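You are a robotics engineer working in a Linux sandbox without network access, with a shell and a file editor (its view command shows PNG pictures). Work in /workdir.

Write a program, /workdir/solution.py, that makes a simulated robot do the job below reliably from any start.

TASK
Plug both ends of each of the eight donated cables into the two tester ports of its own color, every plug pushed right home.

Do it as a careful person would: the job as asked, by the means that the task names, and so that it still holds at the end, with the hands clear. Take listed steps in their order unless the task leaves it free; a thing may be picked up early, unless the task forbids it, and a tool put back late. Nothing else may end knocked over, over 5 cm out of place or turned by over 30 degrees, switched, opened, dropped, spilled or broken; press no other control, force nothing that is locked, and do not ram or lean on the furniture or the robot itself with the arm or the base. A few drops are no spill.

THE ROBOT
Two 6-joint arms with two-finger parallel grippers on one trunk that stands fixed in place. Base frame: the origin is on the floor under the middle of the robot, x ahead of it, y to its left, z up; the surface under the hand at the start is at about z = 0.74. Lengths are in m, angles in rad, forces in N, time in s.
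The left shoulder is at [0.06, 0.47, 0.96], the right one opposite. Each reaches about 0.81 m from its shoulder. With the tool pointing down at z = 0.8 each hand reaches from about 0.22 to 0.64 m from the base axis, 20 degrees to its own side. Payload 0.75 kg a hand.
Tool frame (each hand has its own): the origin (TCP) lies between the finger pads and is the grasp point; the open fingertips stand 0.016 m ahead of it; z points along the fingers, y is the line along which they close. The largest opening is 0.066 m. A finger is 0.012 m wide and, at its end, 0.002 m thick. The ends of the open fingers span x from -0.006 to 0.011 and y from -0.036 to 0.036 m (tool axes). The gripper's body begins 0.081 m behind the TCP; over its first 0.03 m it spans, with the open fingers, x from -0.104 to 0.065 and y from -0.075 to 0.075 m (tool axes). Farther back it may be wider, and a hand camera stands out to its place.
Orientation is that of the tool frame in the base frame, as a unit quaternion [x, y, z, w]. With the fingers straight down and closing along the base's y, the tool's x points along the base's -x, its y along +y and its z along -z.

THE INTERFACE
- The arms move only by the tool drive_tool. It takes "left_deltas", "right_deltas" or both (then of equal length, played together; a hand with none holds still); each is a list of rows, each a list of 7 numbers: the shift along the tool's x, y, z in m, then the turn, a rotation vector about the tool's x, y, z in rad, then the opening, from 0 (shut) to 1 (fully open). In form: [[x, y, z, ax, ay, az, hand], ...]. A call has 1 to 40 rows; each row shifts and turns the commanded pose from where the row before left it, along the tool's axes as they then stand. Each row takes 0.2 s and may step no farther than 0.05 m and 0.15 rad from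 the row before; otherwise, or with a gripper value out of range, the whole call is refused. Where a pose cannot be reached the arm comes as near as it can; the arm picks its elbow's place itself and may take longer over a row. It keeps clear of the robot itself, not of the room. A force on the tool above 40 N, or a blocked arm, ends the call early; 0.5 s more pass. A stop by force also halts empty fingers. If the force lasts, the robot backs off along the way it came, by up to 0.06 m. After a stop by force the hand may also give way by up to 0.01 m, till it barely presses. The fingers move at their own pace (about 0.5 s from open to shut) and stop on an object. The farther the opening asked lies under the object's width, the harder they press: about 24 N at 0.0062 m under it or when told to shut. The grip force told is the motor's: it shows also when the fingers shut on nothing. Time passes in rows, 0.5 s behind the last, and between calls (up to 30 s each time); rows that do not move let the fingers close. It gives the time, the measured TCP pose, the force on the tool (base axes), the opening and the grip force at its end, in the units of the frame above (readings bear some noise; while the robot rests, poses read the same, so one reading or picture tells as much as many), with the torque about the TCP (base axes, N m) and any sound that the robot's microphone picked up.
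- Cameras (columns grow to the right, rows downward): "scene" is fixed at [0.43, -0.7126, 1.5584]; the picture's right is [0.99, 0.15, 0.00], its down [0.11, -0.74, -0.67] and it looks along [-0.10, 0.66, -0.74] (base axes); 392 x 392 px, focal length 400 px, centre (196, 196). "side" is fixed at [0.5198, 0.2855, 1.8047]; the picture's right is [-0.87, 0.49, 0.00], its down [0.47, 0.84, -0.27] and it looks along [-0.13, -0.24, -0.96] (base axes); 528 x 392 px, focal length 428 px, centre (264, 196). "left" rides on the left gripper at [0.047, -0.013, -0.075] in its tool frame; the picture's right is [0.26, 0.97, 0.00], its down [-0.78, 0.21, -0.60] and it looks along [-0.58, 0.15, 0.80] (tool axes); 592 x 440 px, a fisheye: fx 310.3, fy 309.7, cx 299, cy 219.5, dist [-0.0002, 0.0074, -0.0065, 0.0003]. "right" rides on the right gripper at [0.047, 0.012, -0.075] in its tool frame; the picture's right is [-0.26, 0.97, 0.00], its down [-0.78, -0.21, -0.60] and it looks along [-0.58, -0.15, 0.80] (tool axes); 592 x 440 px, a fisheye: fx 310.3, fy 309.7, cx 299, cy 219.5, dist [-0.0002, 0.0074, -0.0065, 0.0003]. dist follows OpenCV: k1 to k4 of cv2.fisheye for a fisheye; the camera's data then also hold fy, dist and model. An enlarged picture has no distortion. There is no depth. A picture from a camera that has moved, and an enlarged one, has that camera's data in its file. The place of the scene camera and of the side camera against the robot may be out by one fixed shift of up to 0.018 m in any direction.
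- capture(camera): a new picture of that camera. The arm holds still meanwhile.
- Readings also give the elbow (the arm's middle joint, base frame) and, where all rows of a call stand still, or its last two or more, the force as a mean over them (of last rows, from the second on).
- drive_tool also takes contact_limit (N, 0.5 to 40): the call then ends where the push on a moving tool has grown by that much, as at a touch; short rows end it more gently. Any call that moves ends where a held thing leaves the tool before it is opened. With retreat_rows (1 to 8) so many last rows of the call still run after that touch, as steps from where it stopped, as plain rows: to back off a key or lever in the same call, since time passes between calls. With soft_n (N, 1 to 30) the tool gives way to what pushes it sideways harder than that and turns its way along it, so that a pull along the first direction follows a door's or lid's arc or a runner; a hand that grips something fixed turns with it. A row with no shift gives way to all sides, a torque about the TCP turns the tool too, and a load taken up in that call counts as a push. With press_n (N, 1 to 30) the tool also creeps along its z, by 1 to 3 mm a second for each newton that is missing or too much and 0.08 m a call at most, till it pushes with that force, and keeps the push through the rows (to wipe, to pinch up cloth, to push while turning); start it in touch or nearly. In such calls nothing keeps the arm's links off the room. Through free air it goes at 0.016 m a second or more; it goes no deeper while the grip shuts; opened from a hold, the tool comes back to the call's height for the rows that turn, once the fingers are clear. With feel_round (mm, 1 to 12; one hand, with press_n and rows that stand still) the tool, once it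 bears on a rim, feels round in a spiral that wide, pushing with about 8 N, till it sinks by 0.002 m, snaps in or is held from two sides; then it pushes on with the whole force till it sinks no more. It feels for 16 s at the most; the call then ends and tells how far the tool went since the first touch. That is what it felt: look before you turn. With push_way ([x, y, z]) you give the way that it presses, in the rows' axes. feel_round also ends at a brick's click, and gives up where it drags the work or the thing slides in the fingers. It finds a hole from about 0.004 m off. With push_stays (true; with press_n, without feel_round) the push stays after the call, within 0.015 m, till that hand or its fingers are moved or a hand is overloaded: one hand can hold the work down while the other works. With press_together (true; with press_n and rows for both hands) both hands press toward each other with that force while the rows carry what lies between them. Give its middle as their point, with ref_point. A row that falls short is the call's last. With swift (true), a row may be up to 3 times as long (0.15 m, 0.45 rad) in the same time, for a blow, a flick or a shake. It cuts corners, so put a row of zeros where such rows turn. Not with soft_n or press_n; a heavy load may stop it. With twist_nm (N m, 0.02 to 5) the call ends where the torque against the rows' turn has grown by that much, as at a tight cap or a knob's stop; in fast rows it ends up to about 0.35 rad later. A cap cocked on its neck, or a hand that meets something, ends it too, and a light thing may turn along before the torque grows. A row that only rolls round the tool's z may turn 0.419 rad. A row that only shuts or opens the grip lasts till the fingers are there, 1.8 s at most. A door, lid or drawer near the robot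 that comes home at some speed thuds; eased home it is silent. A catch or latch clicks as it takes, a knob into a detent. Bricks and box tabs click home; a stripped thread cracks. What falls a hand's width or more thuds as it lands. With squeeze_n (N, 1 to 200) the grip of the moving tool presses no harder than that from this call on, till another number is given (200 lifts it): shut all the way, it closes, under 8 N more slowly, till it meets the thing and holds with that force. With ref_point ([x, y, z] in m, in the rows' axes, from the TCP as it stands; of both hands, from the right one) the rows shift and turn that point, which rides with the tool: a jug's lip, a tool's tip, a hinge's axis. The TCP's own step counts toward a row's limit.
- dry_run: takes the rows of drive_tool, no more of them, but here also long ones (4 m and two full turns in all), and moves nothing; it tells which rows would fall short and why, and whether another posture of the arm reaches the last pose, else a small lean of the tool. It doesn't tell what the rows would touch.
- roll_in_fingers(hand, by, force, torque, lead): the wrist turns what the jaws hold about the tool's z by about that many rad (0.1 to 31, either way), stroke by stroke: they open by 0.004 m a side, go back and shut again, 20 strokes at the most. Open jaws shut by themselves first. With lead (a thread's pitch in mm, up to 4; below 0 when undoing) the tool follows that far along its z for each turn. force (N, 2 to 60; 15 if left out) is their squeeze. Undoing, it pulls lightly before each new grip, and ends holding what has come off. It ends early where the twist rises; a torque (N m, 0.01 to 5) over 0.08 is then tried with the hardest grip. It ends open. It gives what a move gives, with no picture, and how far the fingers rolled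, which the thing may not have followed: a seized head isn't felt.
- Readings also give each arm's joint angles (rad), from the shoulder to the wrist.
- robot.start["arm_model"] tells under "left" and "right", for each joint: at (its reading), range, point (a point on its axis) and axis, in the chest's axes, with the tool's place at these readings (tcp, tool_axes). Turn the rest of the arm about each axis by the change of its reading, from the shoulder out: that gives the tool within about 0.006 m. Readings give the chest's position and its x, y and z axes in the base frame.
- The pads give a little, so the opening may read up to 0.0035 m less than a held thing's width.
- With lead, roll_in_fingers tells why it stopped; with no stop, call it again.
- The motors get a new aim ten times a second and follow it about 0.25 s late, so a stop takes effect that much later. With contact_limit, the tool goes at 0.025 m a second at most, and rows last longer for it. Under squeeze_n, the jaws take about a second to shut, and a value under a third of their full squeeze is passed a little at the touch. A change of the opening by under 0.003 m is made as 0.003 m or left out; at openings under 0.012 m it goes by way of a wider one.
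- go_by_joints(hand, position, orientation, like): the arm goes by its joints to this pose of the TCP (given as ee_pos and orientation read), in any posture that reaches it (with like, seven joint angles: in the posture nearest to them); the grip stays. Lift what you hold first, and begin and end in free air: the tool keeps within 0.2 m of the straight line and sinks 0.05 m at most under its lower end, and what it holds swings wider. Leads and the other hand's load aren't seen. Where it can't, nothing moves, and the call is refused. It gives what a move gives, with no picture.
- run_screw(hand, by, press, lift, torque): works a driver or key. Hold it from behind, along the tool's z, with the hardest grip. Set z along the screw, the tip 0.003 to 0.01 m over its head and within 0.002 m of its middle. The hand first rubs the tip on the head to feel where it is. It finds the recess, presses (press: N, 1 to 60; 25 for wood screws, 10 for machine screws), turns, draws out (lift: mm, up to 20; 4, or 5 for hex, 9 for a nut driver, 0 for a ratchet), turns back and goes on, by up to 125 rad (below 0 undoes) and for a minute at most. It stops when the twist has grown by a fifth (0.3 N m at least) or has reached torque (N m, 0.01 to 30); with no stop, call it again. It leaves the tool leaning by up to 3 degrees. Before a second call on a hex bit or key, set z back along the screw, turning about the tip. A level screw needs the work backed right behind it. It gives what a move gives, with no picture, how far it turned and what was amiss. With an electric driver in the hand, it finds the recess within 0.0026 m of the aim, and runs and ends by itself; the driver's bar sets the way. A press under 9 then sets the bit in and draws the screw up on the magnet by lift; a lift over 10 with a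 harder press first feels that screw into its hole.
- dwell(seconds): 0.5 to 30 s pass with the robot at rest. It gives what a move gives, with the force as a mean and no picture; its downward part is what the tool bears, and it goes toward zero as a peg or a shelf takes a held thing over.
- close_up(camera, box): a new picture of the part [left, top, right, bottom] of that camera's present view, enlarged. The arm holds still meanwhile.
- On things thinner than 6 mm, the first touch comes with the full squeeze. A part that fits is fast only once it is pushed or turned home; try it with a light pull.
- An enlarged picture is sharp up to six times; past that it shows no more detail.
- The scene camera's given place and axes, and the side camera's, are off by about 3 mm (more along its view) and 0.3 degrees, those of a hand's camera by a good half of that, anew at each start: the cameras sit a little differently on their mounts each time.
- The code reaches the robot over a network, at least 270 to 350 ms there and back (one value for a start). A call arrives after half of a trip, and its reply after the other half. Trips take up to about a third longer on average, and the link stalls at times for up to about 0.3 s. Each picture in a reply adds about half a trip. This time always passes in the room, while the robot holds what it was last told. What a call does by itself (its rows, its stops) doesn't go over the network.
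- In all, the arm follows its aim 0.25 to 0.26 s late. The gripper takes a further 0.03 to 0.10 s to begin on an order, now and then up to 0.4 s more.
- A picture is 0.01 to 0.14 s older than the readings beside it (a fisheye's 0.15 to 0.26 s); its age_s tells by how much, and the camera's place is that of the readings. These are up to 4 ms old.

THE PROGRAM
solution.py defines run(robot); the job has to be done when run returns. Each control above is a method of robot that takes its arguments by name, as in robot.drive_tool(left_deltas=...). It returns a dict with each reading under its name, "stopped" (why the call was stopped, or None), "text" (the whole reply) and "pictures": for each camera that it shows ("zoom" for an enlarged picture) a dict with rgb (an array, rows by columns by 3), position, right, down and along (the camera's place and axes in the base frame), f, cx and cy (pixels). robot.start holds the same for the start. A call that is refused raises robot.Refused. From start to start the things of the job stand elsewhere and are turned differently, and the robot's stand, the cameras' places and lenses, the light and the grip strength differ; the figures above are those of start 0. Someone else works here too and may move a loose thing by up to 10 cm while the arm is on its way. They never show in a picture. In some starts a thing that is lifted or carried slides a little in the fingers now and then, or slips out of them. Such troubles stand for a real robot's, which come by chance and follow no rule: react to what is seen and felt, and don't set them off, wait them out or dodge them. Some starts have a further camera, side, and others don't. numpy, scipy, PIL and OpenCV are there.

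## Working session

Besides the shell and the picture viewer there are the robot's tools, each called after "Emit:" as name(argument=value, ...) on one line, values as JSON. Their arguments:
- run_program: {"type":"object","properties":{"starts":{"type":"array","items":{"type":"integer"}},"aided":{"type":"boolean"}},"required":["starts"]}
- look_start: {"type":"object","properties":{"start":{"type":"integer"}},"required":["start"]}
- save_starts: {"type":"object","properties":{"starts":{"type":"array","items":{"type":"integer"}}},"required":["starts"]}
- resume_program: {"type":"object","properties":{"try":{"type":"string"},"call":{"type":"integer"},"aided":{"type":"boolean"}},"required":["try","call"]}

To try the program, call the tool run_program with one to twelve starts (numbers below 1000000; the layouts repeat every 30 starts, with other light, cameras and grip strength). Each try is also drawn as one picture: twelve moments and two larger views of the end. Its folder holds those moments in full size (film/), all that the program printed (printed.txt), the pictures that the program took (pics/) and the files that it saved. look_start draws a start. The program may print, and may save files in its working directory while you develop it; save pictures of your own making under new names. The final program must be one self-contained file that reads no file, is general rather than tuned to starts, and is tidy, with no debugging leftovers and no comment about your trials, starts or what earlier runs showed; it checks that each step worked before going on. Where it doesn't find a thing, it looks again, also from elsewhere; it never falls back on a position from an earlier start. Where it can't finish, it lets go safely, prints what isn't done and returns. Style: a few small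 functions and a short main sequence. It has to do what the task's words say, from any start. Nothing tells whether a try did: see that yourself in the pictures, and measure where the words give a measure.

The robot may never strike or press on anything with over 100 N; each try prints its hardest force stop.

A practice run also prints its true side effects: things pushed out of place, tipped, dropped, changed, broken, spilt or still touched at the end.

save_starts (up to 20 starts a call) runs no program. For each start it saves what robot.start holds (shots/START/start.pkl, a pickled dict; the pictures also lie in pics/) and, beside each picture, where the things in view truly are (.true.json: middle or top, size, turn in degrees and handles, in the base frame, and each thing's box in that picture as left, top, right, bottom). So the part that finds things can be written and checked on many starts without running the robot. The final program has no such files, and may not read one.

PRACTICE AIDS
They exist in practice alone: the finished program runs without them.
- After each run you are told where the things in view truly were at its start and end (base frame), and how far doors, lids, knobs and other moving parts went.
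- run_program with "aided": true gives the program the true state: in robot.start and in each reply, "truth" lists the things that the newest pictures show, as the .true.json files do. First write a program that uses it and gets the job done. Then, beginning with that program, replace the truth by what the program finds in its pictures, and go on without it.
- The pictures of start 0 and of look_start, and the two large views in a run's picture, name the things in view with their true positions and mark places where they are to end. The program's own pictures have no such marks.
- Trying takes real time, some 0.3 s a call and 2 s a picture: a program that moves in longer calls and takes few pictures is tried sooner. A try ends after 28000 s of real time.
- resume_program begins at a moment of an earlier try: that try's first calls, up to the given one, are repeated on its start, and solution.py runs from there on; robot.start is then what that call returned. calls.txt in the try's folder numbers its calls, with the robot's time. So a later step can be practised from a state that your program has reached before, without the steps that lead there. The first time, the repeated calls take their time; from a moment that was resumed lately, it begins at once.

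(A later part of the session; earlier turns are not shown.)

Emit:
run_program(starts=[0,7])

```text
start 0: the program ran to its end; ended at 271 s after 219 calls; force stops 0; side effects: none; picture: runs/009_start0/film.png
truly, at the start (base frame, m): red cable middle [0.286, 0.201, 0.743]; red plug middle [0.386, 0.23, 0.745], turned -86.0 degrees; red plug middle [0.382, 0.185, 0.745], turned -86.0 degrees; blue cable middle [0.327, 0.289, 0.743]; blue plug middle [0.396, 0.358, 0.747], turned -58.0 degrees; blue plug middle [0.425, 0.323, 0.747], turned -58.0 degrees; yellow cable middle [0.35, 0.147, 0.743]; yellow plug middle [0.447, 0.177, 0.746], turned -85.0 degrees; yellow plug middle [0.445, 0.132, 0.746], turned -85.0 degrees; green cable middle [0.306, -0.05, 0.743]; green plug middle [0.4, -0.025, 0.746], turned -88.0 degrees; green plug middle [0.408, -0.069, 0.746], turned -88.0 degrees; orange cable middle [0.302, 0.032, 0.743]; orange plug middle [0.41, 0.058, 0.747], turned -87.0 degrees; orange plug middle [0.406, 0.013, 0.747], turned -87.0 degrees; white cable middle [0.296, -0.175, 0.743]
truly, at the end (base frame, m): red cable middle [0.286, 0.201, 0.743]; red plug middle [0.386, 0.23, 0.745], turned -86.0 degrees; red plug middle [0.382, 0.185, 0.745], turned -86.0 degrees; blue cable middle [0.327, 0.289, 0.743]; blue plug middle [0.396, 0.358, 0.747], turned -58.0 degrees; blue plug middle [0.425, 0.323, 0.747], turned -58.0 degrees; yellow cable middle [0.35, 0.147, 0.743]; yellow plug middle [0.447, 0.177, 0.746], turned -85.0 degrees; yellow plug middle [0.445, 0.132, 0.746], turned -85.0 degrees; green cable middle [0.306, -0.05, 0.743]; green plug middle [0.4, -0.025, 0.746], turned -88.0 degrees; green plug middle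 [0.408, -0.069, 0.746], turned -88.0 degrees; orange cable middle [0.302, 0.032, 0.743]; orange plug middle [0.41, 0.058, 0.747], turned -87.0 degrees; orange plug middle [0.406, 0.013, 0.747], turned -87.0 degrees; white cable middle [0.296, -0.175, 0.743]
.31  5.04  0.72 -0.34  0.9  -0.36] sd [0.28 0.51 0.15 0.16 0.09 0.02]
go None err [ 1.4  -3.61 -1.02  0.38 -0.57  0.28] F [ 4.5 -5.6 -4.6] w 0.05 0.1
see  186 jump [-0.32 -0.2   0.26 -0.09 -0.21 -0.23] sd [0.34 0.59 0.14 0.18 0.1  0.03]
go None err [ 4.81  0.59  2.71 -0.09  0.21 -0.15] F [ 5.1 -7.1 -3.6] w 0.05 0.0
see  269 jump [ 0.45 -4.56 -2.73  0.56  0.22  0.36] sd [0.45 0.93 0.23 0.22 0.09 0.04]
go None err [-6.66 -2.05  5.29  0.74  0.18  0.13] F [-5.8  7.   2. ] w 0.05 0.0
see  233 jump [-2.09  3.03  2.74 -0.55  0.16  0.1 ] sd [0.25 0.33 0.1  0.1  0.07 0.04]
go None err [ -1.63   2.69 -10.81  -1.11   0.44  -0.28] F [-1.5  0.7 -4.6] w 0.05 0.1
see  193 jump [-1.02  2.28  1.14 -0.13 -0.17 -0.3 ] sd [0.57 0.52 0.17 0.15 0.18 0.06]
go None err [ 6.35 -1.05  5.07  0.13 -1.03 -0.53] F [ 4.9 -6.5 -3.2] w 0.05 0.1
see  219 jump [ 2.65 -6.73 -2.96  0.59 -0.15  0.35] sd [0.42 0.91 0.17 0.23 0.1  0.03]
go None err [-6.32  3.14 -1.99 -0.33  0.69  0.69] F [-1.6  0.3 -5.3] w 0.05 0.0
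see  231 jump [-0.33  2.02  0.48  0.   -0.18 -0.  ] sd [0.62 0.91 0.25 0.22 0.14 0.05]
go None err [-0.22 -1.93  8.13  0.7  -0.65  0.52] F [-6.2  5.6  0.9] w 0.05 0.1
see  165 jump [-2.33  3.01  1.35 -0.45  0.2  -0.22] sd [0.8  0.68 0.21 0.18 0.22 0.03]
go None err [ 2.55 -2.65 -5.84 -0.22  0.37 -0.92] F [ 5.8 -6.7 -4.1] w 0.05 0.1
see  189 jump [ 2.75 -2.19 -1.09  0.24  0.23  0.24] sd [0.4  0.64 0.14 0.19 0.11 0.05]
go None err [ 4.8   2.25  1.83 -0.03 -0.17  0.12] F [ 5.3 -5.2 -4.1] w 0.05 0.1
see  227 jump [ 1.94 -5.35 -0.58  0.2  -0.4  -0.01] sd [0.76 1.3  0.32 0.3  0.16 0.06]
go None err [-5.58  0.66  2.05  0.36  0.01  0.09] F [-8.   4.   1.5] w 0.05 0.1
see  140 jump [-0.73  8.77  1.98 -0.41  0.26  0.02] sd [0.94 0.68 0.2  0.21 0.29 0.08]
go None err [ 5.41 -0.21 -1.47 -0.28 -0.18 -0.29] F [ 5.6 -4.6 -2.2] w 0.05 0.0
see  203 jump [  0.91 -11.05  -3.7    0.59   0.45   0.  ] sd [1.24 1.58 0.32 0.33 0.26 0.06]
go None err [-6.64 -1.51  1.69  0.35 -0.06  0.2 ] F [-5.9  2.7  0.1] w 0.05 0.0
see  199 jump [-1.38  4.64  0.34 -0.62 -0.35 -0.32] sd [0.78 0.98 0.21 0.23 0.17 0.05]
go None err [ 0.28 -0.39  0.38  0.13  0.3   0.18] F [-7.7  3.4  1.8] w 0.05 0.1
see  111 jump [ 1.03  6.12  2.48  0.07 -0.11  0.52] sd [1.13 0.61 0.17 0.19 0.35 0.13]
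go None err [ 2.9  -1.77 -4.16 -0.4   0.29 -0.1 ] F [ 6.7 -5.1 -2.6] w 0.05 0.1
see  149 jump [-0.54 -1.45 -0.54 -0.3   0.21 -0.5 ] sd [0.61 0.73 0.23 0.19 0.16 0.07]
go None err [-1.68  7.25 -2.75 -0.12  0.17  0.15] F [-1.   2.3 -4.4] w 0.05 0.1

start 7: the program ran to its end; ended at 259 s after 219 calls; force stops 0; side effects: none; picture: runs/009_start7/film.png
truly, at the start (base frame, m): red cable middle [0.336, 0.214, 0.743]; red plug middle [0.439, 0.222, 0.745], turned -98.0 degrees; red plug middle [0.426, 0.178, 0.745], turned -98.0 degrees; blue cable middle [0.352, 0.286, 0.743]; blue plug middle [0.447, 0.306, 0.747], turned -91.0 degrees; blue plug middle [0.453, 0.261, 0.747], turned -91.0 degrees; yellow cable middle [0.403, 0.147, 0.743]; yellow plug middle [0.5, 0.181, 0.746], turned -91.0 degrees; yellow plug middle [0.493, 0.136, 0.746], turned -91.0 degrees; green cable middle [0.395, -0.06, 0.743]; green plug middle [0.492, -0.061, 0.746], turned -104.0 degrees; green plug middle [0.487, -0.106, 0.746], turned -104.0 degrees; orange cable middle [0.358, 0.02, 0.743]; orange plug middle [0.468, 0.037, 0.747], turned -92.0 degrees; orange plug middle [0.46, -0.007, 0.747], turned -92.0 degrees; white cable middle [0.313, -0.17, 0.744]
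truly, at the end (base frame, m): red cable middle [0.336, 0.214, 0.743]; red plug middle [0.439, 0.222, 0.745], turned -98.0 degrees; red plug middle [0.426, 0.178, 0.745], turned -98.0 degrees; blue cable middle [0.352, 0.286, 0.743]; blue plug middle [0.447, 0.306, 0.747], turned -91.0 degrees; blue plug middle [0.453, 0.261, 0.747], turned -91.0 degrees; yellow cable middle [0.403, 0.147, 0.743]; yellow plug middle [0.5, 0.181, 0.746], turned -91.0 degrees; yellow plug middle [0.493, 0.136, 0.746], turned -91.0 degrees; green cable middle [0.395, -0.06, 0.743]; green plug middle [0.492, -0.061, 0.746], turned -104.0 degrees; green plug middle [0.487, -0.106, 0.746], turned -104.0 degrees; orange cable middle [0.358, 0.02, 0.743]; orange plug middle [0.468, 0.037, 0.747], turned -92.0 degrees; orange plug middle [0.46, -0.007, 0.747], turned -92.0 degrees; white cable middle [0.313, -0.17, 0.744]
d [0.24 0.47 0.14 0.15 0.07 0.02]
go None err [ 0.41 -2.81 -0.33  0.67 -0.18  0.2 ] F [-0.1  0.8 -0.5] w 0.0499 0.0
see  196 jump [-1.09  0.57  0.29  0.17 -0.18 -0.14] sd [0.31 0.53 0.13 0.16 0.09 0.03]
go None err [ 4.21  1.48 -2.08 -0.47  0.4   0.16] F [ 7.7 -6.8 -3.8] w 0.0499 0.1
see  295 jump [  0.79 -10.64  -4.32   0.72  -0.07   0.64] sd [0.28 0.92 0.25 0.22 0.06 0.03]
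go None err [-6.04 -3.34  8.05  1.02  0.25 -0.13] F [-6.9  6.3  1.6] w 0.0499 0.1
see  214 jump [-1.72  8.77  4.33 -1.14  0.55 -0.04] sd [0.26 0.34 0.12 0.1  0.08 0.05]
go None err [-1.33  2.26 -7.44 -0.8  -0.01 -0.1 ] F [-3.8  2.4 -2.8] w 0.0499 0.1
see  189 jump [-1.01  3.55  2.88 -0.03 -0.13 -0.46] sd [0.52 0.44 0.16 0.12 0.16 0.05]
go None err [ 5.21  1.33  0.07 -0.1  -0.14 -0.99] F [ 6.1 -6.6 -3.9] w 0.0499 0.0
see  252 jump [  1.74 -11.87  -3.75   0.72  -0.35   0.85] sd [0.33 0.83 0.17 0.21 0.07 0.03]
go None err [-5.09 -1.87 -4.01 -0.2   0.32  1.04] F [ 0.1 -1.1 -5. ] w 0.0499 0.1
see  247 jump [ 0.67  2.82  1.14  0.03 -0.1  -0.15] sd [0.56 0.9  0.25 0.22 0.13 0.04]
go None err [ 0.3  -1.85 11.    0.92 -0.67  0.46] F [-7.   4.4  1. ] w 0.0499 0.0
see  163 jump [-1.9   7.84  2.77 -0.69  0.34 -0.4 ] sd [0.72 0.58 0.2  0.15 0.2  0.03]
go None err [ 1.06 -0.9  -8.01 -0.3   0.75 -0.7 ] F [ 6.7 -5.7 -4. ] w 0.0499 0.1
see  202 jump [ 3.51 -4.68 -1.09  0.22  0.02  0.53] sd [0.41 0.65 0.15 0.19 0.11 0.04]
go None err [ 6.33  2.5   2.56  0.05 -0.44 -0.29] F [ 7.  -4.2 -4.2] w 0.0499 0.0
see  238 jump [ 1.51 -9.76 -2.47  0.57 -0.25  0.21] sd [0.6  1.22 0.29 0.27 0.13 0.05]
go None err [-6.27 -0.57  4.25  0.59 -0.28  0.32] F [-7.4  3.5  1. ] w 0.0499 0.1
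see  148 jump [ 2.47 15.75  5.21 -1.07  0.63 -0.58] sd [0.66 0.62 0.19 0.19 0.2  0.07]
go None err [ 4.74 -0.87 -4.07 -0.78  0.26  0.4 ] F [ 6.8 -3.8 -2.4] w 0.0499 0.0
see  218 jump [ -2.47 -18.77  -5.73   1.26   0.03   0.43] sd [1.02 1.31 0.25 0.27 0.21 0.06]
go None err [-5.71 -1.24  2.6   0.72 -0.19 -0.2 ] F [-6.8  2.4  1.1] w 0.0499 0.1
see  216 jump [ 3.1   9.06  1.93 -0.95 -0.38 -0.37] sd [0.43 0.97 0.21 0.22 0.1  0.04]
go None err [-0.39  0.69 -1.37  0.06  0.03  0.55] F [-7.5  2.8  1.3] w 0.0499 0.0
see  117 jump [ 2.86 10.15  4.82 -0.38  0.25 -0.1 ] sd [0.72 0.6  0.18 0.19 0.22 0.1 ]
go None err [ 3.19 -1.85 -5.22 -0.43  0.76 -0.63] F [ 6.4 -3.2 -3.7] w 0.0499 0.1
see  167 jump [-1.62 -1.08 -1.33 -0.23  0.01 -0.22] sd [0.54 0.68 0.23 0.18 0.15 0.05]
go None err [-2.74  5.38 -2.14 -0.28  0.23  0.14] F [ 1.   1.5 -3.7] w 0.0499 0.1
```

```bash
cd /workdir; grep see runs/009_start7/printed.txt | cut -c1-220 | awk 'NR%3==1'
```

```text
see  164 jump [ 8.48 -0.58  3.5   0.79  0.78 -1.26] sd [2.43 0.74 0.69 0.16 0.47 0.07]
see  190 jump [-1.21  3.06 -2.9  -0.44 -0.36 -0.01] sd [1.43 1.24 0.58 0.24 0.28 0.03]
see  165 jump [ 0.82  3.58 -1.47 -0.58  0.59 -0.13] sd [0.9  1.1  0.26 0.25 0.21 0.04]
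see  82 jump [ 0.09  4.24 -2.02 -0.72  0.3  -0.18] sd [0.33 0.65 0.23 0.19 0.1  0.02]
see  59 jump [0. 0. 0. 0. 0. 0.] sd [0.42 0.69 0.18 0.18 0.11 0.03]
see  203 jump [-0.79  0.65 -0.46  0.02 -0.02  0.09] sd [0.25 0.38 0.19 0.12 0.07 0.02]
see  139 jump [-0.64 -4.11  3.19  0.43  0.01  0.08] sd [0.23 0.31 0.13 0.1  0.07 0.04]
see  123 jump [-0.85  0.49 -0.37  0.15 -0.39  0.24] sd [0.41 0.88 0.18 0.2  0.09 0.03]
see  164 jump [ 2.38  1.82 -0.92 -0.49 -0.05 -0.37] sd [0.95 1.18 0.28 0.24 0.2  0.08]
see  161 jump [-1.16 -2.21 -0.21  0.12  0.01 -0.11] sd [0.79 0.84 0.19 0.2  0.18 0.06]
see  167 jump [ 1.18  3.41 -1.33 -0.45 -0.13 -0.21] sd [0.56 0.94 0.2  0.24 0.14 0.07]
see  134 jump [ 1.95  2.43 -0.71 -0.34  0.09 -0.16] sd [1.25 1.21 0.27 0.28 0.3  0.07]
see  119 jump [21.7   2.95 -1.17 -1.33  0.58  2.24] sd [3.26 1.45 1.   0.26 0.56 0.06]
see  200 jump [-3.51 -0.17  0.13  0.2  -0.02 -0.16] sd [0.63 0.74 0.46 0.15 0.13 0.06]
see  166 jump [-5.17 10.12  3.55 -0.69  0.08 -0.19] sd [0.26 0.42 0.19 0.14 0.08 0.03]
see  204 jump [-2.72 -8.57 -3.08  0.63 -0.82  0.15] sd [0.81 1.01 0.22 0.25 0.2  0.05]
see  246 jump [-5.1  -0.03  1.62  0.19 -0.18 -0.68] sd [0.7  0.83 0.19 0.18 0.18 0.08]
see  224 jump [-2.7  -1.17 -0.38  0.12 -0.29 -0.28] sd [0.28 0.6  0.14 0.16 0.07 0.02]
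see  272 jump [ -0.3  -10.83  -5.33   0.93  -0.25   1.06] sd [0.39 0.93 0.22 0.21 0.08 0.03]
see  194 jump [ 5.83 10.81  3.57 -0.78  0.52 -0.11] sd [0.24 0.47 0.14 0.15 0.07 0.02]
see  214 jump [-1.72  8.77  4.33 -1.14  0.55 -0.04] sd [0.26 0.34 0.12 0.1  0.08 0.05]
see  247 jump [ 0.67  2.82  1.14  0.03 -0.1  -0.15] sd [0.56 0.9  0.25 0.22 0.13 0.04]
see  238 jump [ 1.51 -9.76 -2.47  0.57 -0.25  0.21] sd [0.6  1.22 0.29 0.27 0.13 0.05]
see  216 jump [ 3.1   9.06  1.93 -0.95 -0.38 -0.37] sd [0.43 0.97 0.21 0.22 0.1  0.04]
```

```bash
cd /workdir; ls; wc -l src/* tools/*; cat src/a_base.py src/b_tester.py
```

```text
__pycache__
core.py
pics
runs
shots
solution.py
src
start0
tools
v
    140 src/a_base.py
    125 src/b_tester.py
     38 src/c_kin.py
    103 src/c_plug.py
     62 src/d_hand.py
      0 tools/__pycache__
      2 tools/build.sh
     28 tools/cam0.py
     18 tools/dev.py
     18 tools/exp.py
     13 tools/mont.py
     15 tools/plot.py
    562 total
"""Plug both ends of eight cables into the tester ports of their own colour.

All work is done in the tester's frame: origin on the table under the middle of the port face,
x into the tester, y to the left, z up. Each hand camera finds its own pose from the printed face,
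which corrects the arm's readings.
"""
from collections import namedtuple

import cv2
import numpy as np
from scipy import ndimage
from scipy.optimize import least_squares
from scipy.spatial.transform import Rotation

COLOURS = ("red", "blue", "yellow", "green", "orange", "white", "purple", "pink")
HUES = (1, 222, 46, 133, 21, None, 267, 333)
WHITE, DARK, GREY = 5, 8, 9

TABLE_Z = 0.74
FACE_HALF_LENGTH, FACE_HEIGHT = 0.378, 0.1076
PANEL_PITCH, PORT_OFFSET, PORT_Z = 0.09, 0.0225, 0.0503
PANEL_HALF, BEZEL_HALF = (0.0421, 0.01826), (0.0127, 0.0096)


# ---------------------------------------------------------------- geometry

def pose(position=(0, 0, 0), rotation=np.eye(3)):
    out = np.eye(4)
    out[:3, :3], out[:3, 3] = rotation, position
    return out


def turn(axis, angle):
    return Rotation.from_euler(axis, angle).as_matrix()


def twist(six):
    return pose(six[:3], Rotation.from_rotvec(six[3:6]).as_matrix())


def untwist(matrix):
    return np.r_[matrix[:3, 3], Rotation.from_matrix(matrix[:3, :3]).as_rotvec()]


def inverse(matrix):
    return pose(-matrix[:3, 3] @ matrix[:3, :3], matrix[:3, :3].T)


def carry(matrix, points):
    return np.asarray(points) @ matrix[:3, :3].T + matrix[:3, 3]


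def unit(vectors):
    return vectors / np.maximum(np.linalg.norm(vectors, axis=-1, keepdims=True), 1e-12)


def panel_y(colour):
    return (3.5 - colour) * PANEL_PITCH


def robust_fit(residuals, sigmas, scale, start=None, rounds=6):
    """Gauss-Newton with a Cauchy loss and a Gaussian prior about zero; gives the step and its covariance."""
    sigmas = np.asarray(sigmas, float)
    x = np.zeros(len(sigmas)) if start is None else start
    for _ in range(rounds):
        r = residuals(x)
        jac = np.array([(residuals(x + 1e-6 * e) - r) / 1e-6 for e in np.eye(len(x))]).T
        weight = 1 / (scale ** 2 + r ** 2)
        normal = jac.T @ (jac * weight[:, None]) + np.diag(sigmas ** -2)
        x = x - np.linalg.solve(normal, jac.T @ (weight * r) + x / sigmas ** 2)
    return x, np.linalg.inv(normal)


# ---------------------------------------------------------------- pictures

class View:
    """A colour-balanced picture with its lens and its pose."""

    def __init__(self, picture, gains=None):
        axes = np.array([picture["right"], picture["down"], picture["along"]], float).T
        self.read = pose(picture["position"], Rotation.from_matrix(axes).as_matrix())
        self.pose = self.read
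        self.focal = np.array([picture["f"], picture.get("fy", picture["f"])], float)
        self.centre = np.array([picture["cx"], picture["cy"]]) - 0.5
        self.dist = np.array(picture["dist"]) if picture.get("model") == "fisheye" else None
        raw = np.asarray(picture["rgb"], np.float32) / 255
        self.gains = grey_gains(raw) if gains is None else gains
        self.rgb = np.minimum(raw * self.gains, np.float32(self.gains.min()))
        self.size = np.array(raw.shape[1::-1])

    def bend(self, angle):
        return 1 + sum(k * angle ** (2 * i + 2) for i, k in enumerate(self.dist))

    def project(self, points, at=None):
        at = self.pose if at is None else at
        d = (np.asarray(points) - at[:3, 3]) @ at[:3, :3]
        if self.dist is None:
            return d[..., :2] / np.maximum(d[..., 2:], 1e-4) * self.focal + self.centre
        radius = np.maximum(np.hypot(d[..., 0], d[..., 1]), 1e-9)
        angle = np.minimum(np.arctan2(radius, d[..., 2]), 1.5)
        return d[..., :2] * (angle * self.bend(angle) / radius)[..., None] * self.focal + self.centre

    def inside(self, pixels, margin=2):
        return np.all((pixels >= margin) & (pixels <= self.size - 1 - margin), axis=-1)

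    def sample(self, pixels, image=None, how=cv2.INTER_LINEAR):
        pixels = np.asarray(pixels, np.float32)
        return cv2.remap(self.rgb if image is None else image, pixels[..., 0], pixels[..., 1], how)


def grey_gains(rgb):
    top, low = rgb.max(2), rgb.min(2)
    grey = rgb[(low > 0.7 * top) & (top > 0.3) & (top < 0.93)]
    if len(grey) < 500:
        return np.ones(3, np.float32)
    tint = np.median(grey / grey.mean(1, keepdims=True), axis=0)
    return (1 / tint).astype(np.float32)


def classify(rgb):
    """Gives each pixel a cable colour, DARK or GREY. White is left to the caller: it depends on the surroundings."""
    hue, saturation, value = np.moveaxis(cv2.cvtColor(np.ascontiguousarray(rgb), cv2.COLOR_RGB2HSV), -1, 0)
    labels = np.where(value < 0.3, DARK, GREY).astype(np.uint8)
    vivid = saturation * value > 0.09
    for colour, (below, above, least) in {0: (12, 9, 0.45), 1: (20, 17, 0.35), 2: (11, 18, 0.42), 3: (25, 22, 0.3),
                                          4: (10, 12, 0.52), 6: (20, 22, 0.3), 7: (25, 14, 0.17)}.items():
        off = (hue - HUES[colour] + 180) % 360 - 180
        labels[vivid & (off > -below) & (off < above) & (saturation > least)] = colour
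    return labels


def find_steps(signal, width):
    """Strength and sub-sample place of each falling step along the rows of signal."""
    kernel = np.r_[np.ones(width), 0, -np.ones(width)] / width
    drop = ndimage.correlate1d(signal, kernel, axis=1, mode="nearest")
    before, after = np.roll(drop, 1, 1), np.roll(drop, -1, 1)
    peak = (drop >= before) & (drop > after)
    peak[:, :width + 1] = peak[:, -width - 1:] = False
    shift = 0.5 * (before - after) / np.minimum(before + after - 2 * drop, -1e-6)
    return np.where(peak, drop, 0), np.arange(signal.shape[1]) + np.clip(shift, -0.5, 0.5)


# ---------------------------------------------------------------- the tester

def face_edges():
    """Points on the face's printed edges, their bright-to-dark directions and the colour of the bright side."""
    rows = []

    def rectangle(y, half, sign, colour, corner):
        for side in (-1, 1):
            rows.extend((y + t, PORT_Z + side * half[1], 0, side * sign, colour)
                        for t in np.arange(corner - half[0], half[0] - corner + 1e-4, 0.0035))
            rows.extend((y + side * half[0], PORT_Z + t, side * sign, 0, colour)
                        for t in np.arange(corner - half[1], half[1] - corner + 1e-4, 0.0025))

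    for colour in range(8):
        rectangle(panel_y(colour), PANEL_HALF, 1, colour, 0.0057)
        for side in (-1, 1):
            rectangle(panel_y(colour) + side * PORT_OFFSET, BEZEL_HALF, -1, colour, 0.0039)
    for y in np.arange(-0.37, 0.371, 0.005):
        rows += [(y, 0, 0, 1, GREY), (y, FACE_HEIGHT, 0, -1, GREY)]
    rows = np.array(rows)
    flat = np.zeros((len(rows), 1))
    colours = np.where(rows[:, 4] == WHITE, GREY, rows[:, 4]).astype(int)
    return np.hstack([flat, rows[:, :2]]), np.hstack([flat, rows[:, 2:4]]), colours


FACE_POINTS, FACE_NORMALS, FACE_COLOURS = face_edges()


def match_face(view, reach):
    """Looks up to reach pixels either side of each model edge for the real one."""
    pixels = view.project(FACE_POINTS)
    along = view.project(FACE_POINTS + 1e-4 * np.cross(FACE_NORMALS, (1, 0, 0))) - pixels
    across = view.project(FACE_POINTS + 1e-4 * FACE_NORMALS) - pixels
    normals = unit(along[:, ::-1] * (1, -1))
    scale = np.sum(normals * across, axis=1) * 10
    normals *= np.sign(scale)[:, None]
    index = np.flatnonzero(view.inside(pixels, 4) & (abs(scale) > 0.3))
    if not len(index):
        return index, np.zeros((0, 2)), np.zeros((0, 2))
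    offsets = np.arange(-reach - 4, reach + 4.1, 0.5)
    profile = view.sample(pixels[index, None] + normals[index, None] * offsets[:, None])
    value = profile.max(2)
    strength, place = find_steps(value, 3)
    bright, dark = np.roll(value, 5, 1), np.roll(value, -5, 1)
    labels = np.roll(classify(profile), 5, 1)
    strength *= (labels == FACE_COLOURS[index, None]) & (bright > 1.4 * dark) & (dark > 0.02)
    strength *= abs(offsets) <= reach
    best = np.argmax(np.minimum(strength, 0.1) * (1 - 0.3 * abs(offsets) / reach) + 0.02 * strength, axis=1)
    rows = np.arange(len(index))
    found = strength[rows, best] > 0.03
    index, shift = index[found], offsets[0] + 0.5 * place[rows, best][found]
    return index, pixels[index] + normals[index] * shift[:, None], normals[index]


def snap_face(view, reach):
    """Turns the view by up to reach pixels so that the panels' colours lie inside their model edges."""
    panel = FACE_POINTS[:, 2] * (FACE_HEIGHT - FACE_POINTS[:, 2]) > 0
    bright = view.project((FACE_POINTS - 0.0025 * FACE_NORMALS)[panel])
    dark = view.project((FACE_POINTS + 0.0025 * FACE_NORMALS)[panel])
    seen = view.inside(bright, -reach) & (np.linalg.norm(bright - dark, axis=1) > 1.5)
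    labels = np.pad(classify(view.rgb), 3 * reach + 200, constant_values=DARK)
    shifts = np.stack(np.meshgrid(*[np.arange(-reach, reach + 1, 2)] * 2), -1).reshape(-1, 2)

    def shows(pixels):
        at = np.clip(np.rint(pixels[seen]), -2 * reach - 190, view.size + 2 * reach + 190).astype(int)
        at = at[None] + shifts[:, None] + 3 * reach + 200
        return labels[at[..., 1], at[..., 0]] == FACE_COLOURS[panel][seen]

    score = (shows(bright) & ~shows(dark)) @ np.where(FACE_COLOURS[panel][seen] == GREY, 0.4, 1)
    du, dv = shifts[np.argmax(score * (1 - 0.2 * np.linalg.norm(shifts, axis=1) / reach))] / view.focal
    view.pose = view.pose @ twist([0, 0, 0, dv, -du, 0])


def track_face(view, reaches, slack=(0.004, 0.02)):
    """Moves the view's pose onto the tester's face; gives the number of coloured edge points that agree."""
    start, agree = view.pose, 0
    sigmas = np.repeat(slack, 3)
    for reach in reaches:
        index, pixels, normals = match_face(view, reach)
        if len(index) < 12:
            view.pose = start
            return 0
        now = view.pose

        def residuals(x):
            return np.sum((view.project(FACE_POINTS[index], now @ twist(x)) - pixels) * normals, axis=1)

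        step, view.spread = robust_fit(residuals, sigmas, max(0.25 * reach, 0.6))
        view.pose = now @ twist(step)
        agree = np.sum((abs(residuals(step)) < 0.8) & (FACE_COLOURS[index] != GREY))
    return agree


def search_tester(view):
    """Candidate poses of the tester in the base frame, best first, from the colours of its panels and top strips."""
    points, colours = [], []
    for colour in (c for c in range(8) if c != WHITE):
        y = panel_y(colour)
        points += [(0, y + dy, PORT_Z + dz) for dy, dz in ((0, 0), (-0.03, 0.014), (0.03, -0.014))]
        points += [(0.016, y + dy, FACE_HEIGHT) for dy in (-0.03, 0, 0.03)]
        colours += [colour] * 6
    labels = classify(view.rgb)
    maps = np.array([cv2.GaussianBlur((labels == c).astype(np.float32), (0, 0), 2.5) for c in range(8)])
    maps = np.minimum(maps, 0.5)
    shifts = np.stack(np.meshgrid(np.arange(0.36, 0.76, 0.007), np.arange(-0.3, 0.3, 0.01),
                                  TABLE_Z + np.array([-0.02, 0, 0.02])), -1).reshape(-1, 3)
    found = []
    for yaw in np.radians(np.arange(-24, 25, 3)):
        pixels = view.project((np.array(points) @ turn("z", yaw).T)[None] + shifts[:, None])
        column, row = np.moveaxis(np.clip(np.rint(pixels), 0, view.size - 1).astype(int), -1, 0)
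        score = (maps[colours, row, column] * view.inside(pixels)).sum(1)
        found.append((score.max(), pose(shifts[score.argmax()], turn("z", yaw))))
    return [where for _, where in sorted(found, key=lambda item: -item[0])[:4]]


def locate_tester(view):
    """Sets the view's pose with no prior knowledge; gives the number of edge points that agree."""
    results = []
    for where in search_tester(view):
        view.pose = inverse(where) @ view.read
        results.append((track_face(view, (8, 6, 4, 3, 2, 2), (0.02, 0.05)), view.pose))
    agree, view.pose = max(results, key=lambda item: item[0])
    return agreewc: tools/__pycache__: Is a directory
```

```bash
cd /workdir; cat src/c_kin.py src/c_plug.py src/d_hand.py tools/exp.py tools/dev.py tools/build.sh solution.py
```

```text
# ---------------------------------------------------------------- kinematics

class Chain:
    """The six moving joints of an arm, in the base frame."""

    def __init__(self, start, side):
        model = start["arm_model"][side]
        self.used = [i for i, axis in enumerate(model["axis"]) if np.any(axis)]
        chest = pose(start["chest position"], np.array(start["chest axes"]).T)
        self.home, self.limits = np.array(model["at"])[self.used], np.array(model["range"])[self.used]
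        self.axes = unit(np.array(model["axis"])[self.used] @ chest[:3, :3].T)
        self.points = carry(chest, np.array(model["point"])[self.used])
        self.tool = chest @ pose(model["tcp"], Rotation.from_matrix(np.array(model["tool_axes"]).T).as_matrix())

    def forward(self, angles):
        """The tool's pose and its Jacobian (shift, then turn, in base axes)."""
        moved, axes, points = np.eye(4), [], []
        turns = Rotation.from_rotvec(self.axes * (angles - self.home)[:, None]).as_matrix()
        for axis, point, rotation in zip(self.axes, self.points, turns):
            axes.append(moved[:3, :3] @ axis)
            points.append(carry(moved, point))
            moved = moved @ pose(point - rotation @ point, rotation)
        tool = moved @ self.tool
        return tool, np.vstack([np.cross(axes, tool[:3, 3] - points).T, np.transpose(axes)])

    def solve(self, target, angles):
        """Joint angles near the given ones for a tool pose, and how far they miss it."""
        for _ in range(25):
            tool, jac = self.forward(angles)
            error = np.r_[target[:3, 3] - tool[:3, 3], Rotation.from_matrix(target[:3, :3] @ tool[:3, :3].T).as_rotvec()]
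            miss = np.linalg.norm(error * (1, 1, 1, 0.2, 0.2, 0.2))
            if miss < 2e-6:
                break
            step = np.linalg.solve(jac.T @ jac + 1e-5 * np.eye(6), jac.T @ error)
            angles = np.clip(angles + step * min(1, 0.4 / max(abs(step).max(), 1e-9)), *self.limits.T)
        return angles, miss


# ---------------------------------------------------------------- plugs

Kind = namedtuple("Kind", "name round length width height tip")
USB_A = Kind("flat wide", False, 0.026, 0.017, 0.011, 0.011)
USB_C = Kind("flat narrow", False, 0.026, 0.014, 0.010, 0.007)
NETWORK = Kind("network", False, 0.026, 0.015, 0.014, 0.014)
VIDEO = Kind("video", False, 0.026, 0.021, 0.012, 0.010)
SMALL_JACK = Kind("small jack", True, 0.026, 0.012, 0.012, 0.015)
LARGE_JACK = Kind("large jack", True, 0.027, 0.015, 0.015, 0.030)
BARREL = Kind("barrel", True, 0.026, 0.013, 0.013, 0.010)
PORT_KINDS = ((USB_A, USB_C), (NETWORK,) * 2, (SMALL_JACK,) * 2, (VIDEO,) * 2,
              (LARGE_JACK,) * 2, (USB_C,) * 2, (BARREL,) * 2, (USB_A, BARREL))
SLEEVE_LENGTH, CORNER = 0.012, 0.0016


def ring(x, radius, count=32):
    angles = np.arange(count) * 2 * np.pi / count
    return np.c_[np.full(count, x), radius * np.cos(angles), radius * np.sin(angles)]


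def body_points(kind):
    """Points whose hull is the plug's body; the origin is its middle, x points to the tip."""
    half = np.array([kind.length, kind.width, kind.height]) / 2
    if kind.round:
        return np.vstack([ring(half[0], half[1]), ring(-half[0], half[1])])
    eighth = unit(np.array([(i, j, 4 - i - j) for i in range(5) for j in range(5 - i)], float))
    signs = np.array([(i, j, k) for i in (-1, 1) for j in (-1, 1) for k in (-1, 1)])
    return ((half - CORNER + CORNER * eighth)[None] * signs[:, None]).reshape(-1, 3)


def sleeve_points(kind):
    return np.vstack([ring(-kind.length / 2, 0.0042, 12), ring(-kind.length / 2 - SLEEVE_LENGTH, 0.0028, 12)])


def outline(view, kind, where, count=120):
    """Evenly spaced points of the body's silhouette: in the plug's frame, in the picture, and their outward normals."""
    points = body_points(kind)
    pixels = view.project(carry(where, points))
    hull = cv2.convexHull(pixels.astype(np.float32), returnPoints=False)[:, 0]
    hull = np.r_[hull, hull[0]]
    sides = np.diff(pixels[hull], axis=0)
    run = np.r_[0, np.cumsum(np.linalg.norm(sides, axis=1))]
    at = (np.arange(count) + 0.5) * run[-1] / count
    points = np.transpose([np.interp(at, run, axis) for axis in points[hull].T])
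    normals = unit(sides[np.searchsorted(run, at) - 1][:, ::-1] * (1, -1))
    pixels = view.project(carry(where, points))
    normals *= np.sign(np.sum(normals * (pixels - pixels.mean(0)), axis=1))[:, None]
    sleeve = cv2.convexHull(view.project(carry(where, sleeve_points(kind))).astype(np.float32))
    free = np.array([cv2.pointPolygonTest(sleeve, (float(u), float(v)), True) < -0.008 * run[-1] for u, v in pixels])
    keep = free & view.inside(pixels, 3)
    return points[keep], pixels[keep], normals[keep]


def colour_signal(rgb, colour):
    """How strongly each pixel shows the given cable colour."""
    if colour == WHITE:
        return 2 * rgb.min(-1) - rgb.max(-1)
    pure = cv2.cvtColor(np.float32([[[HUES[colour], 1, 1]]]), cv2.COLOR_HSV2RGB)[0, 0]
    axis = unit(pure - pure.mean())
    chroma = rgb - rgb.mean(-1, keepdims=True)
    along = chroma @ axis
    return along - 2 * np.maximum(abs(chroma @ np.cross(axis, unit(np.ones(3)))) - 0.15 * along, 0)


def match_outline(view, colour, kind, where, reach):
    """Finds the body's real edge within reach (m) of each silhouette point."""
    points, pixels, normals = outline(view, kind, where)
    if not len(points):
        return points, pixels, normals
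    per_metre = view.focal[0] / np.linalg.norm(where[:3, 3] - view.pose[:3, 3])
    pace = max(0.5, per_metre * reach / 25)
    reach, width = max(reach * per_metre, 2), int(np.clip(2.5 / pace, 2, 4))
    offsets = np.arange(-reach - (width + 2) * pace, reach + (width + 2.5) * pace, pace)
    signal = colour_signal(view.sample(pixels[:, None] + normals[:, None] * offsets[:, None]), colour)
    strength, place = find_steps(ndimage.gaussian_filter1d(signal, 0.7 / pace, axis=1), width)
    level = np.percentile(signal[:, 0], 70)
    if colour == WHITE:
        strength *= np.roll(signal, width, 1) > 0.6 * level
    else:
        strength *= np.roll(signal, -2 * width, 1) < 0.6 * np.roll(signal, 2 * width, 1)
    best, rows = np.argmax(strength * (1 - 0.4 * abs(offsets) / reach), axis=1), np.arange(len(points))
    found = strength[rows, best] > max(0.025, (0.05 if colour == WHITE else 0.15) * level)
    shift = offsets[0] + pace * place[rows, best]
    return points[found], (pixels + normals * shift[:, None])[found], normals[found]


def fit_plug(view, colour, kind, where, slack, reaches):
    """Moves a plug's pose, within slack (its own axes), onto its silhouette; gives the pose and the share that agrees."""
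    step, share = np.zeros(6), 0.0
    per_metre = view.focal[0] / np.linalg.norm(where[:3, 3] - view.pose[:3, 3])
    for reach in reaches:
        points, pixels, normals = match_outline(view, colour, kind, where @ twist(step), reach)
        if len(points) < 12:
            return where, 0.0

        def residuals(x):
            return np.sum((view.project(carry(where @ twist(x), points)) - pixels) * normals, axis=1)

        step, _ = robust_fit(residuals, slack, max(0.2 * reach * per_metre, 0.7), start=step)
        share = np.sum(abs(residuals(step)) < max(0.0003 * per_metre, 0.8)) / 120
    return where @ twist(step), share


# ---------------------------------------------------------------- the arms

FULL_OPENING = 0.066
FINGERS_DOWN = np.diag([-1.0, 1.0, -1.0])


def tool_pose(position, yaw=0.0, tilt=0.0):
    """The fingers point down, leaning forward by tilt, with the camera behind them."""
    return pose(position, turn("z", yaw) @ turn("y", -tilt) @ FINGERS_DOWN)


class Hand:
    """One arm and its camera; poses are in the tester's frame."""

    def __init__(self, robot, side):
        self.robot, self.side = robot, side
        self.fix, self.gains, self.opening = None, None, FULL_OPENING
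        self.take(robot.start)

    def take(self, reply):
        self.reply = reply
        self.read = pose(reply[self.side + "_ee_pos"], Rotation.from_quat(reply[self.side + "_orientation"]).as_matrix())
        self.width, self.force = reply[self.side + "_width"], np.array(reply[self.side + "_force"])
        return reply

    @property
    def pose(self):
        return self.fix @ self.read

    def drive(self, steps, **options):
        rows = [[float(v) for v in (*step, self.opening / FULL_OPENING)] for step in steps]
        for first in range(0, len(rows), 40):
            self.take(self.robot.drive_tool(**{self.side + "_deltas": rows[first:first + 40]}, **options))
            if self.reply["stopped"]:
                break
        return self.reply["stopped"]

    def move(self, *targets, stride=0.025, rest=1, **options):
        now, steps = self.pose, []
        for target in targets:
            shift, spin = target[:3, 3] - now[:3, 3], untwist(inverse(now) @ target)[3:]
            count = int(max(np.linalg.norm(shift) / stride, np.linalg.norm(spin) / 0.1)) + 1
            for i in range(count):
                axes = now[:3, :3] @ Rotation.from_rotvec(spin * i / count).as_matrix()
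                steps.append(np.r_[shift @ axes, spin] / count)
            now = target
        return self.drive(steps + [np.zeros(6)] * rest, **options)

    def grip(self, opening, rest=2, **options):
        self.opening = opening
        return self.drive([np.zeros(6)] * rest, **options)

    def look(self, box=None):
        if box is None:
            view = View(self.robot.capture(camera=self.side)["pictures"][self.side])
            self.gains = view.gains
        else:
            view = View(self.robot.close_up(camera=self.side, box=[int(v) for v in box])["pictures"]["zoom"], self.gains)
        view.pose = self.fix @ view.read
        return view
import sys; sys.path[:0]=['/workdir']
from core import *
import pickle
np.set_printoptions(precision=2,suppress=True,linewidth=170)
def mm(T):
    x=untwist(T); return np.r_[x[:3]*1000,np.degrees(x[3:])]
def setup(robot):
    H={}
    for side in ('left','right'):
        h=Hand(robot,side); v=View(robot.start['pictures'][side]); n=locate_tester(v); h.fix=v.pose@inverse(v.read); h.gains=v.gains; H[side]=h
    return H['left'],H['right']
def see(h,tag='',reaches=(10,6,4,3,2,2)):
    v=h.look(); old=h.pose; snap_face(v,50); n=track_face(v,reaches,(0.01,0.05))
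    if n>60: h.fix=v.pose@inverse(v.read)
    print('see',tag,n,'jump',mm(inverse(old)@h.pose),'sd',np.sqrt(np.diag(v.spread))*np.repeat([1000,57.3],3) if n else None); return v
def go(h,T,n=1,**k):
    for i in range(n):
        s=h.move(T,**k); print('go',s,'err',np.r_[(h.pose[:3,3]-T[:3,3])*1000,mm(inverse(T)@h.pose)[3:]],'F',h.force,'w',h.width,h.reply[h.side+'_grasp_force'])
import json, numpy as np, cv2, glob, pickle
from PIL import Image
np.set_printoptions(precision=4,suppress=True,linewidth=170)
def load(path):
    path=path.replace('.png','')
    d=json.load(open(path+'.json')); d={k:(np.array(v) if isinstance(v,list) else v) for k,v in d.items()}
    d['rgb']=np.array(Image.open(path+'.png').convert('RGB')); return d
def save(a,path,scale=1):
    a=np.asarray(a)
    if a.dtype!=np.uint8: a=np.clip(a*(255 if a.max()<=1.5 else 1),0,255).astype(np.uint8)
    if scale!=1: a=cv2.resize(a,None,fx=scale,fy=scale,interpolation=cv2.INTER_CUBIC if scale>1 else cv2.INTER_AREA)
    Image.fromarray(a).save(path)
def grid(ims,cols):
    ims=[np.dstack([i]*3) if i.ndim==2 else i for i in ims]
    h=max(i.shape[0] for i in ims); w=max(i.shape[1] for i in ims)
    M=np.zeros((h*((len(ims)+cols-1)//cols),w*cols,3),np.uint8)
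    for k,i in enumerate(ims): M[(k//cols)*h:(k//cols)*h+i.shape[0],(k%cols)*w:(k%cols)*w+i.shape[1]]=i
    return M
#!/bin/bash
cd /workdir; cat src/[a-y]_*.py > core.py
import sys; sys.path[:0]=['/workdir/tools']
from exp import *
def run(robot):
    L,R=setup(robot); rad=np.radians; log=[]
    rng=np.random.default_rng(1)
    go(L,tool_pose([-0.2,0.35,0.25]))
    for h in (R,L):
        sg=1 if h is L else -1
        ch=Chain(robot.start,h.side)
        h.opening=0.05
        for i in range(36):
            z=0.2 if i<1 else 0.14 if i<4 else rng.uniform(0.065,0.1)
            y=sg*(0.33-0.28*(i%18)/17 if i<18 else 0.05+0.28*(i%18)/17)
            T=tool_pose([rng.uniform(-0.18,-0.07),y,z],rad(rng.uniform(-20,20)),rad(rng.uniform(10,30)))
            if ch.solve(inverse(h.fix)@T,ch.home)[1]>1e-4: continue
            go(h,T); h.drive([np.zeros(6)]*2); v=see(h)
            log.append(dict(side=h.side,read=h.read,q=np.array(h.reply[h.side+'_joint angles'])[ch.used],F=h.force,vread=v.read,vpose=v.pose,spread=getattr(v,'spread',None),m=match_face(v,2)))
        go(h,tool_pose([-0.2,sg*0.35,0.25]))
    pickle.dump((log,{k:robot.start[k] for k in ('arm_model','chest position','chest axes')}),open('log.pkl','wb'))
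```

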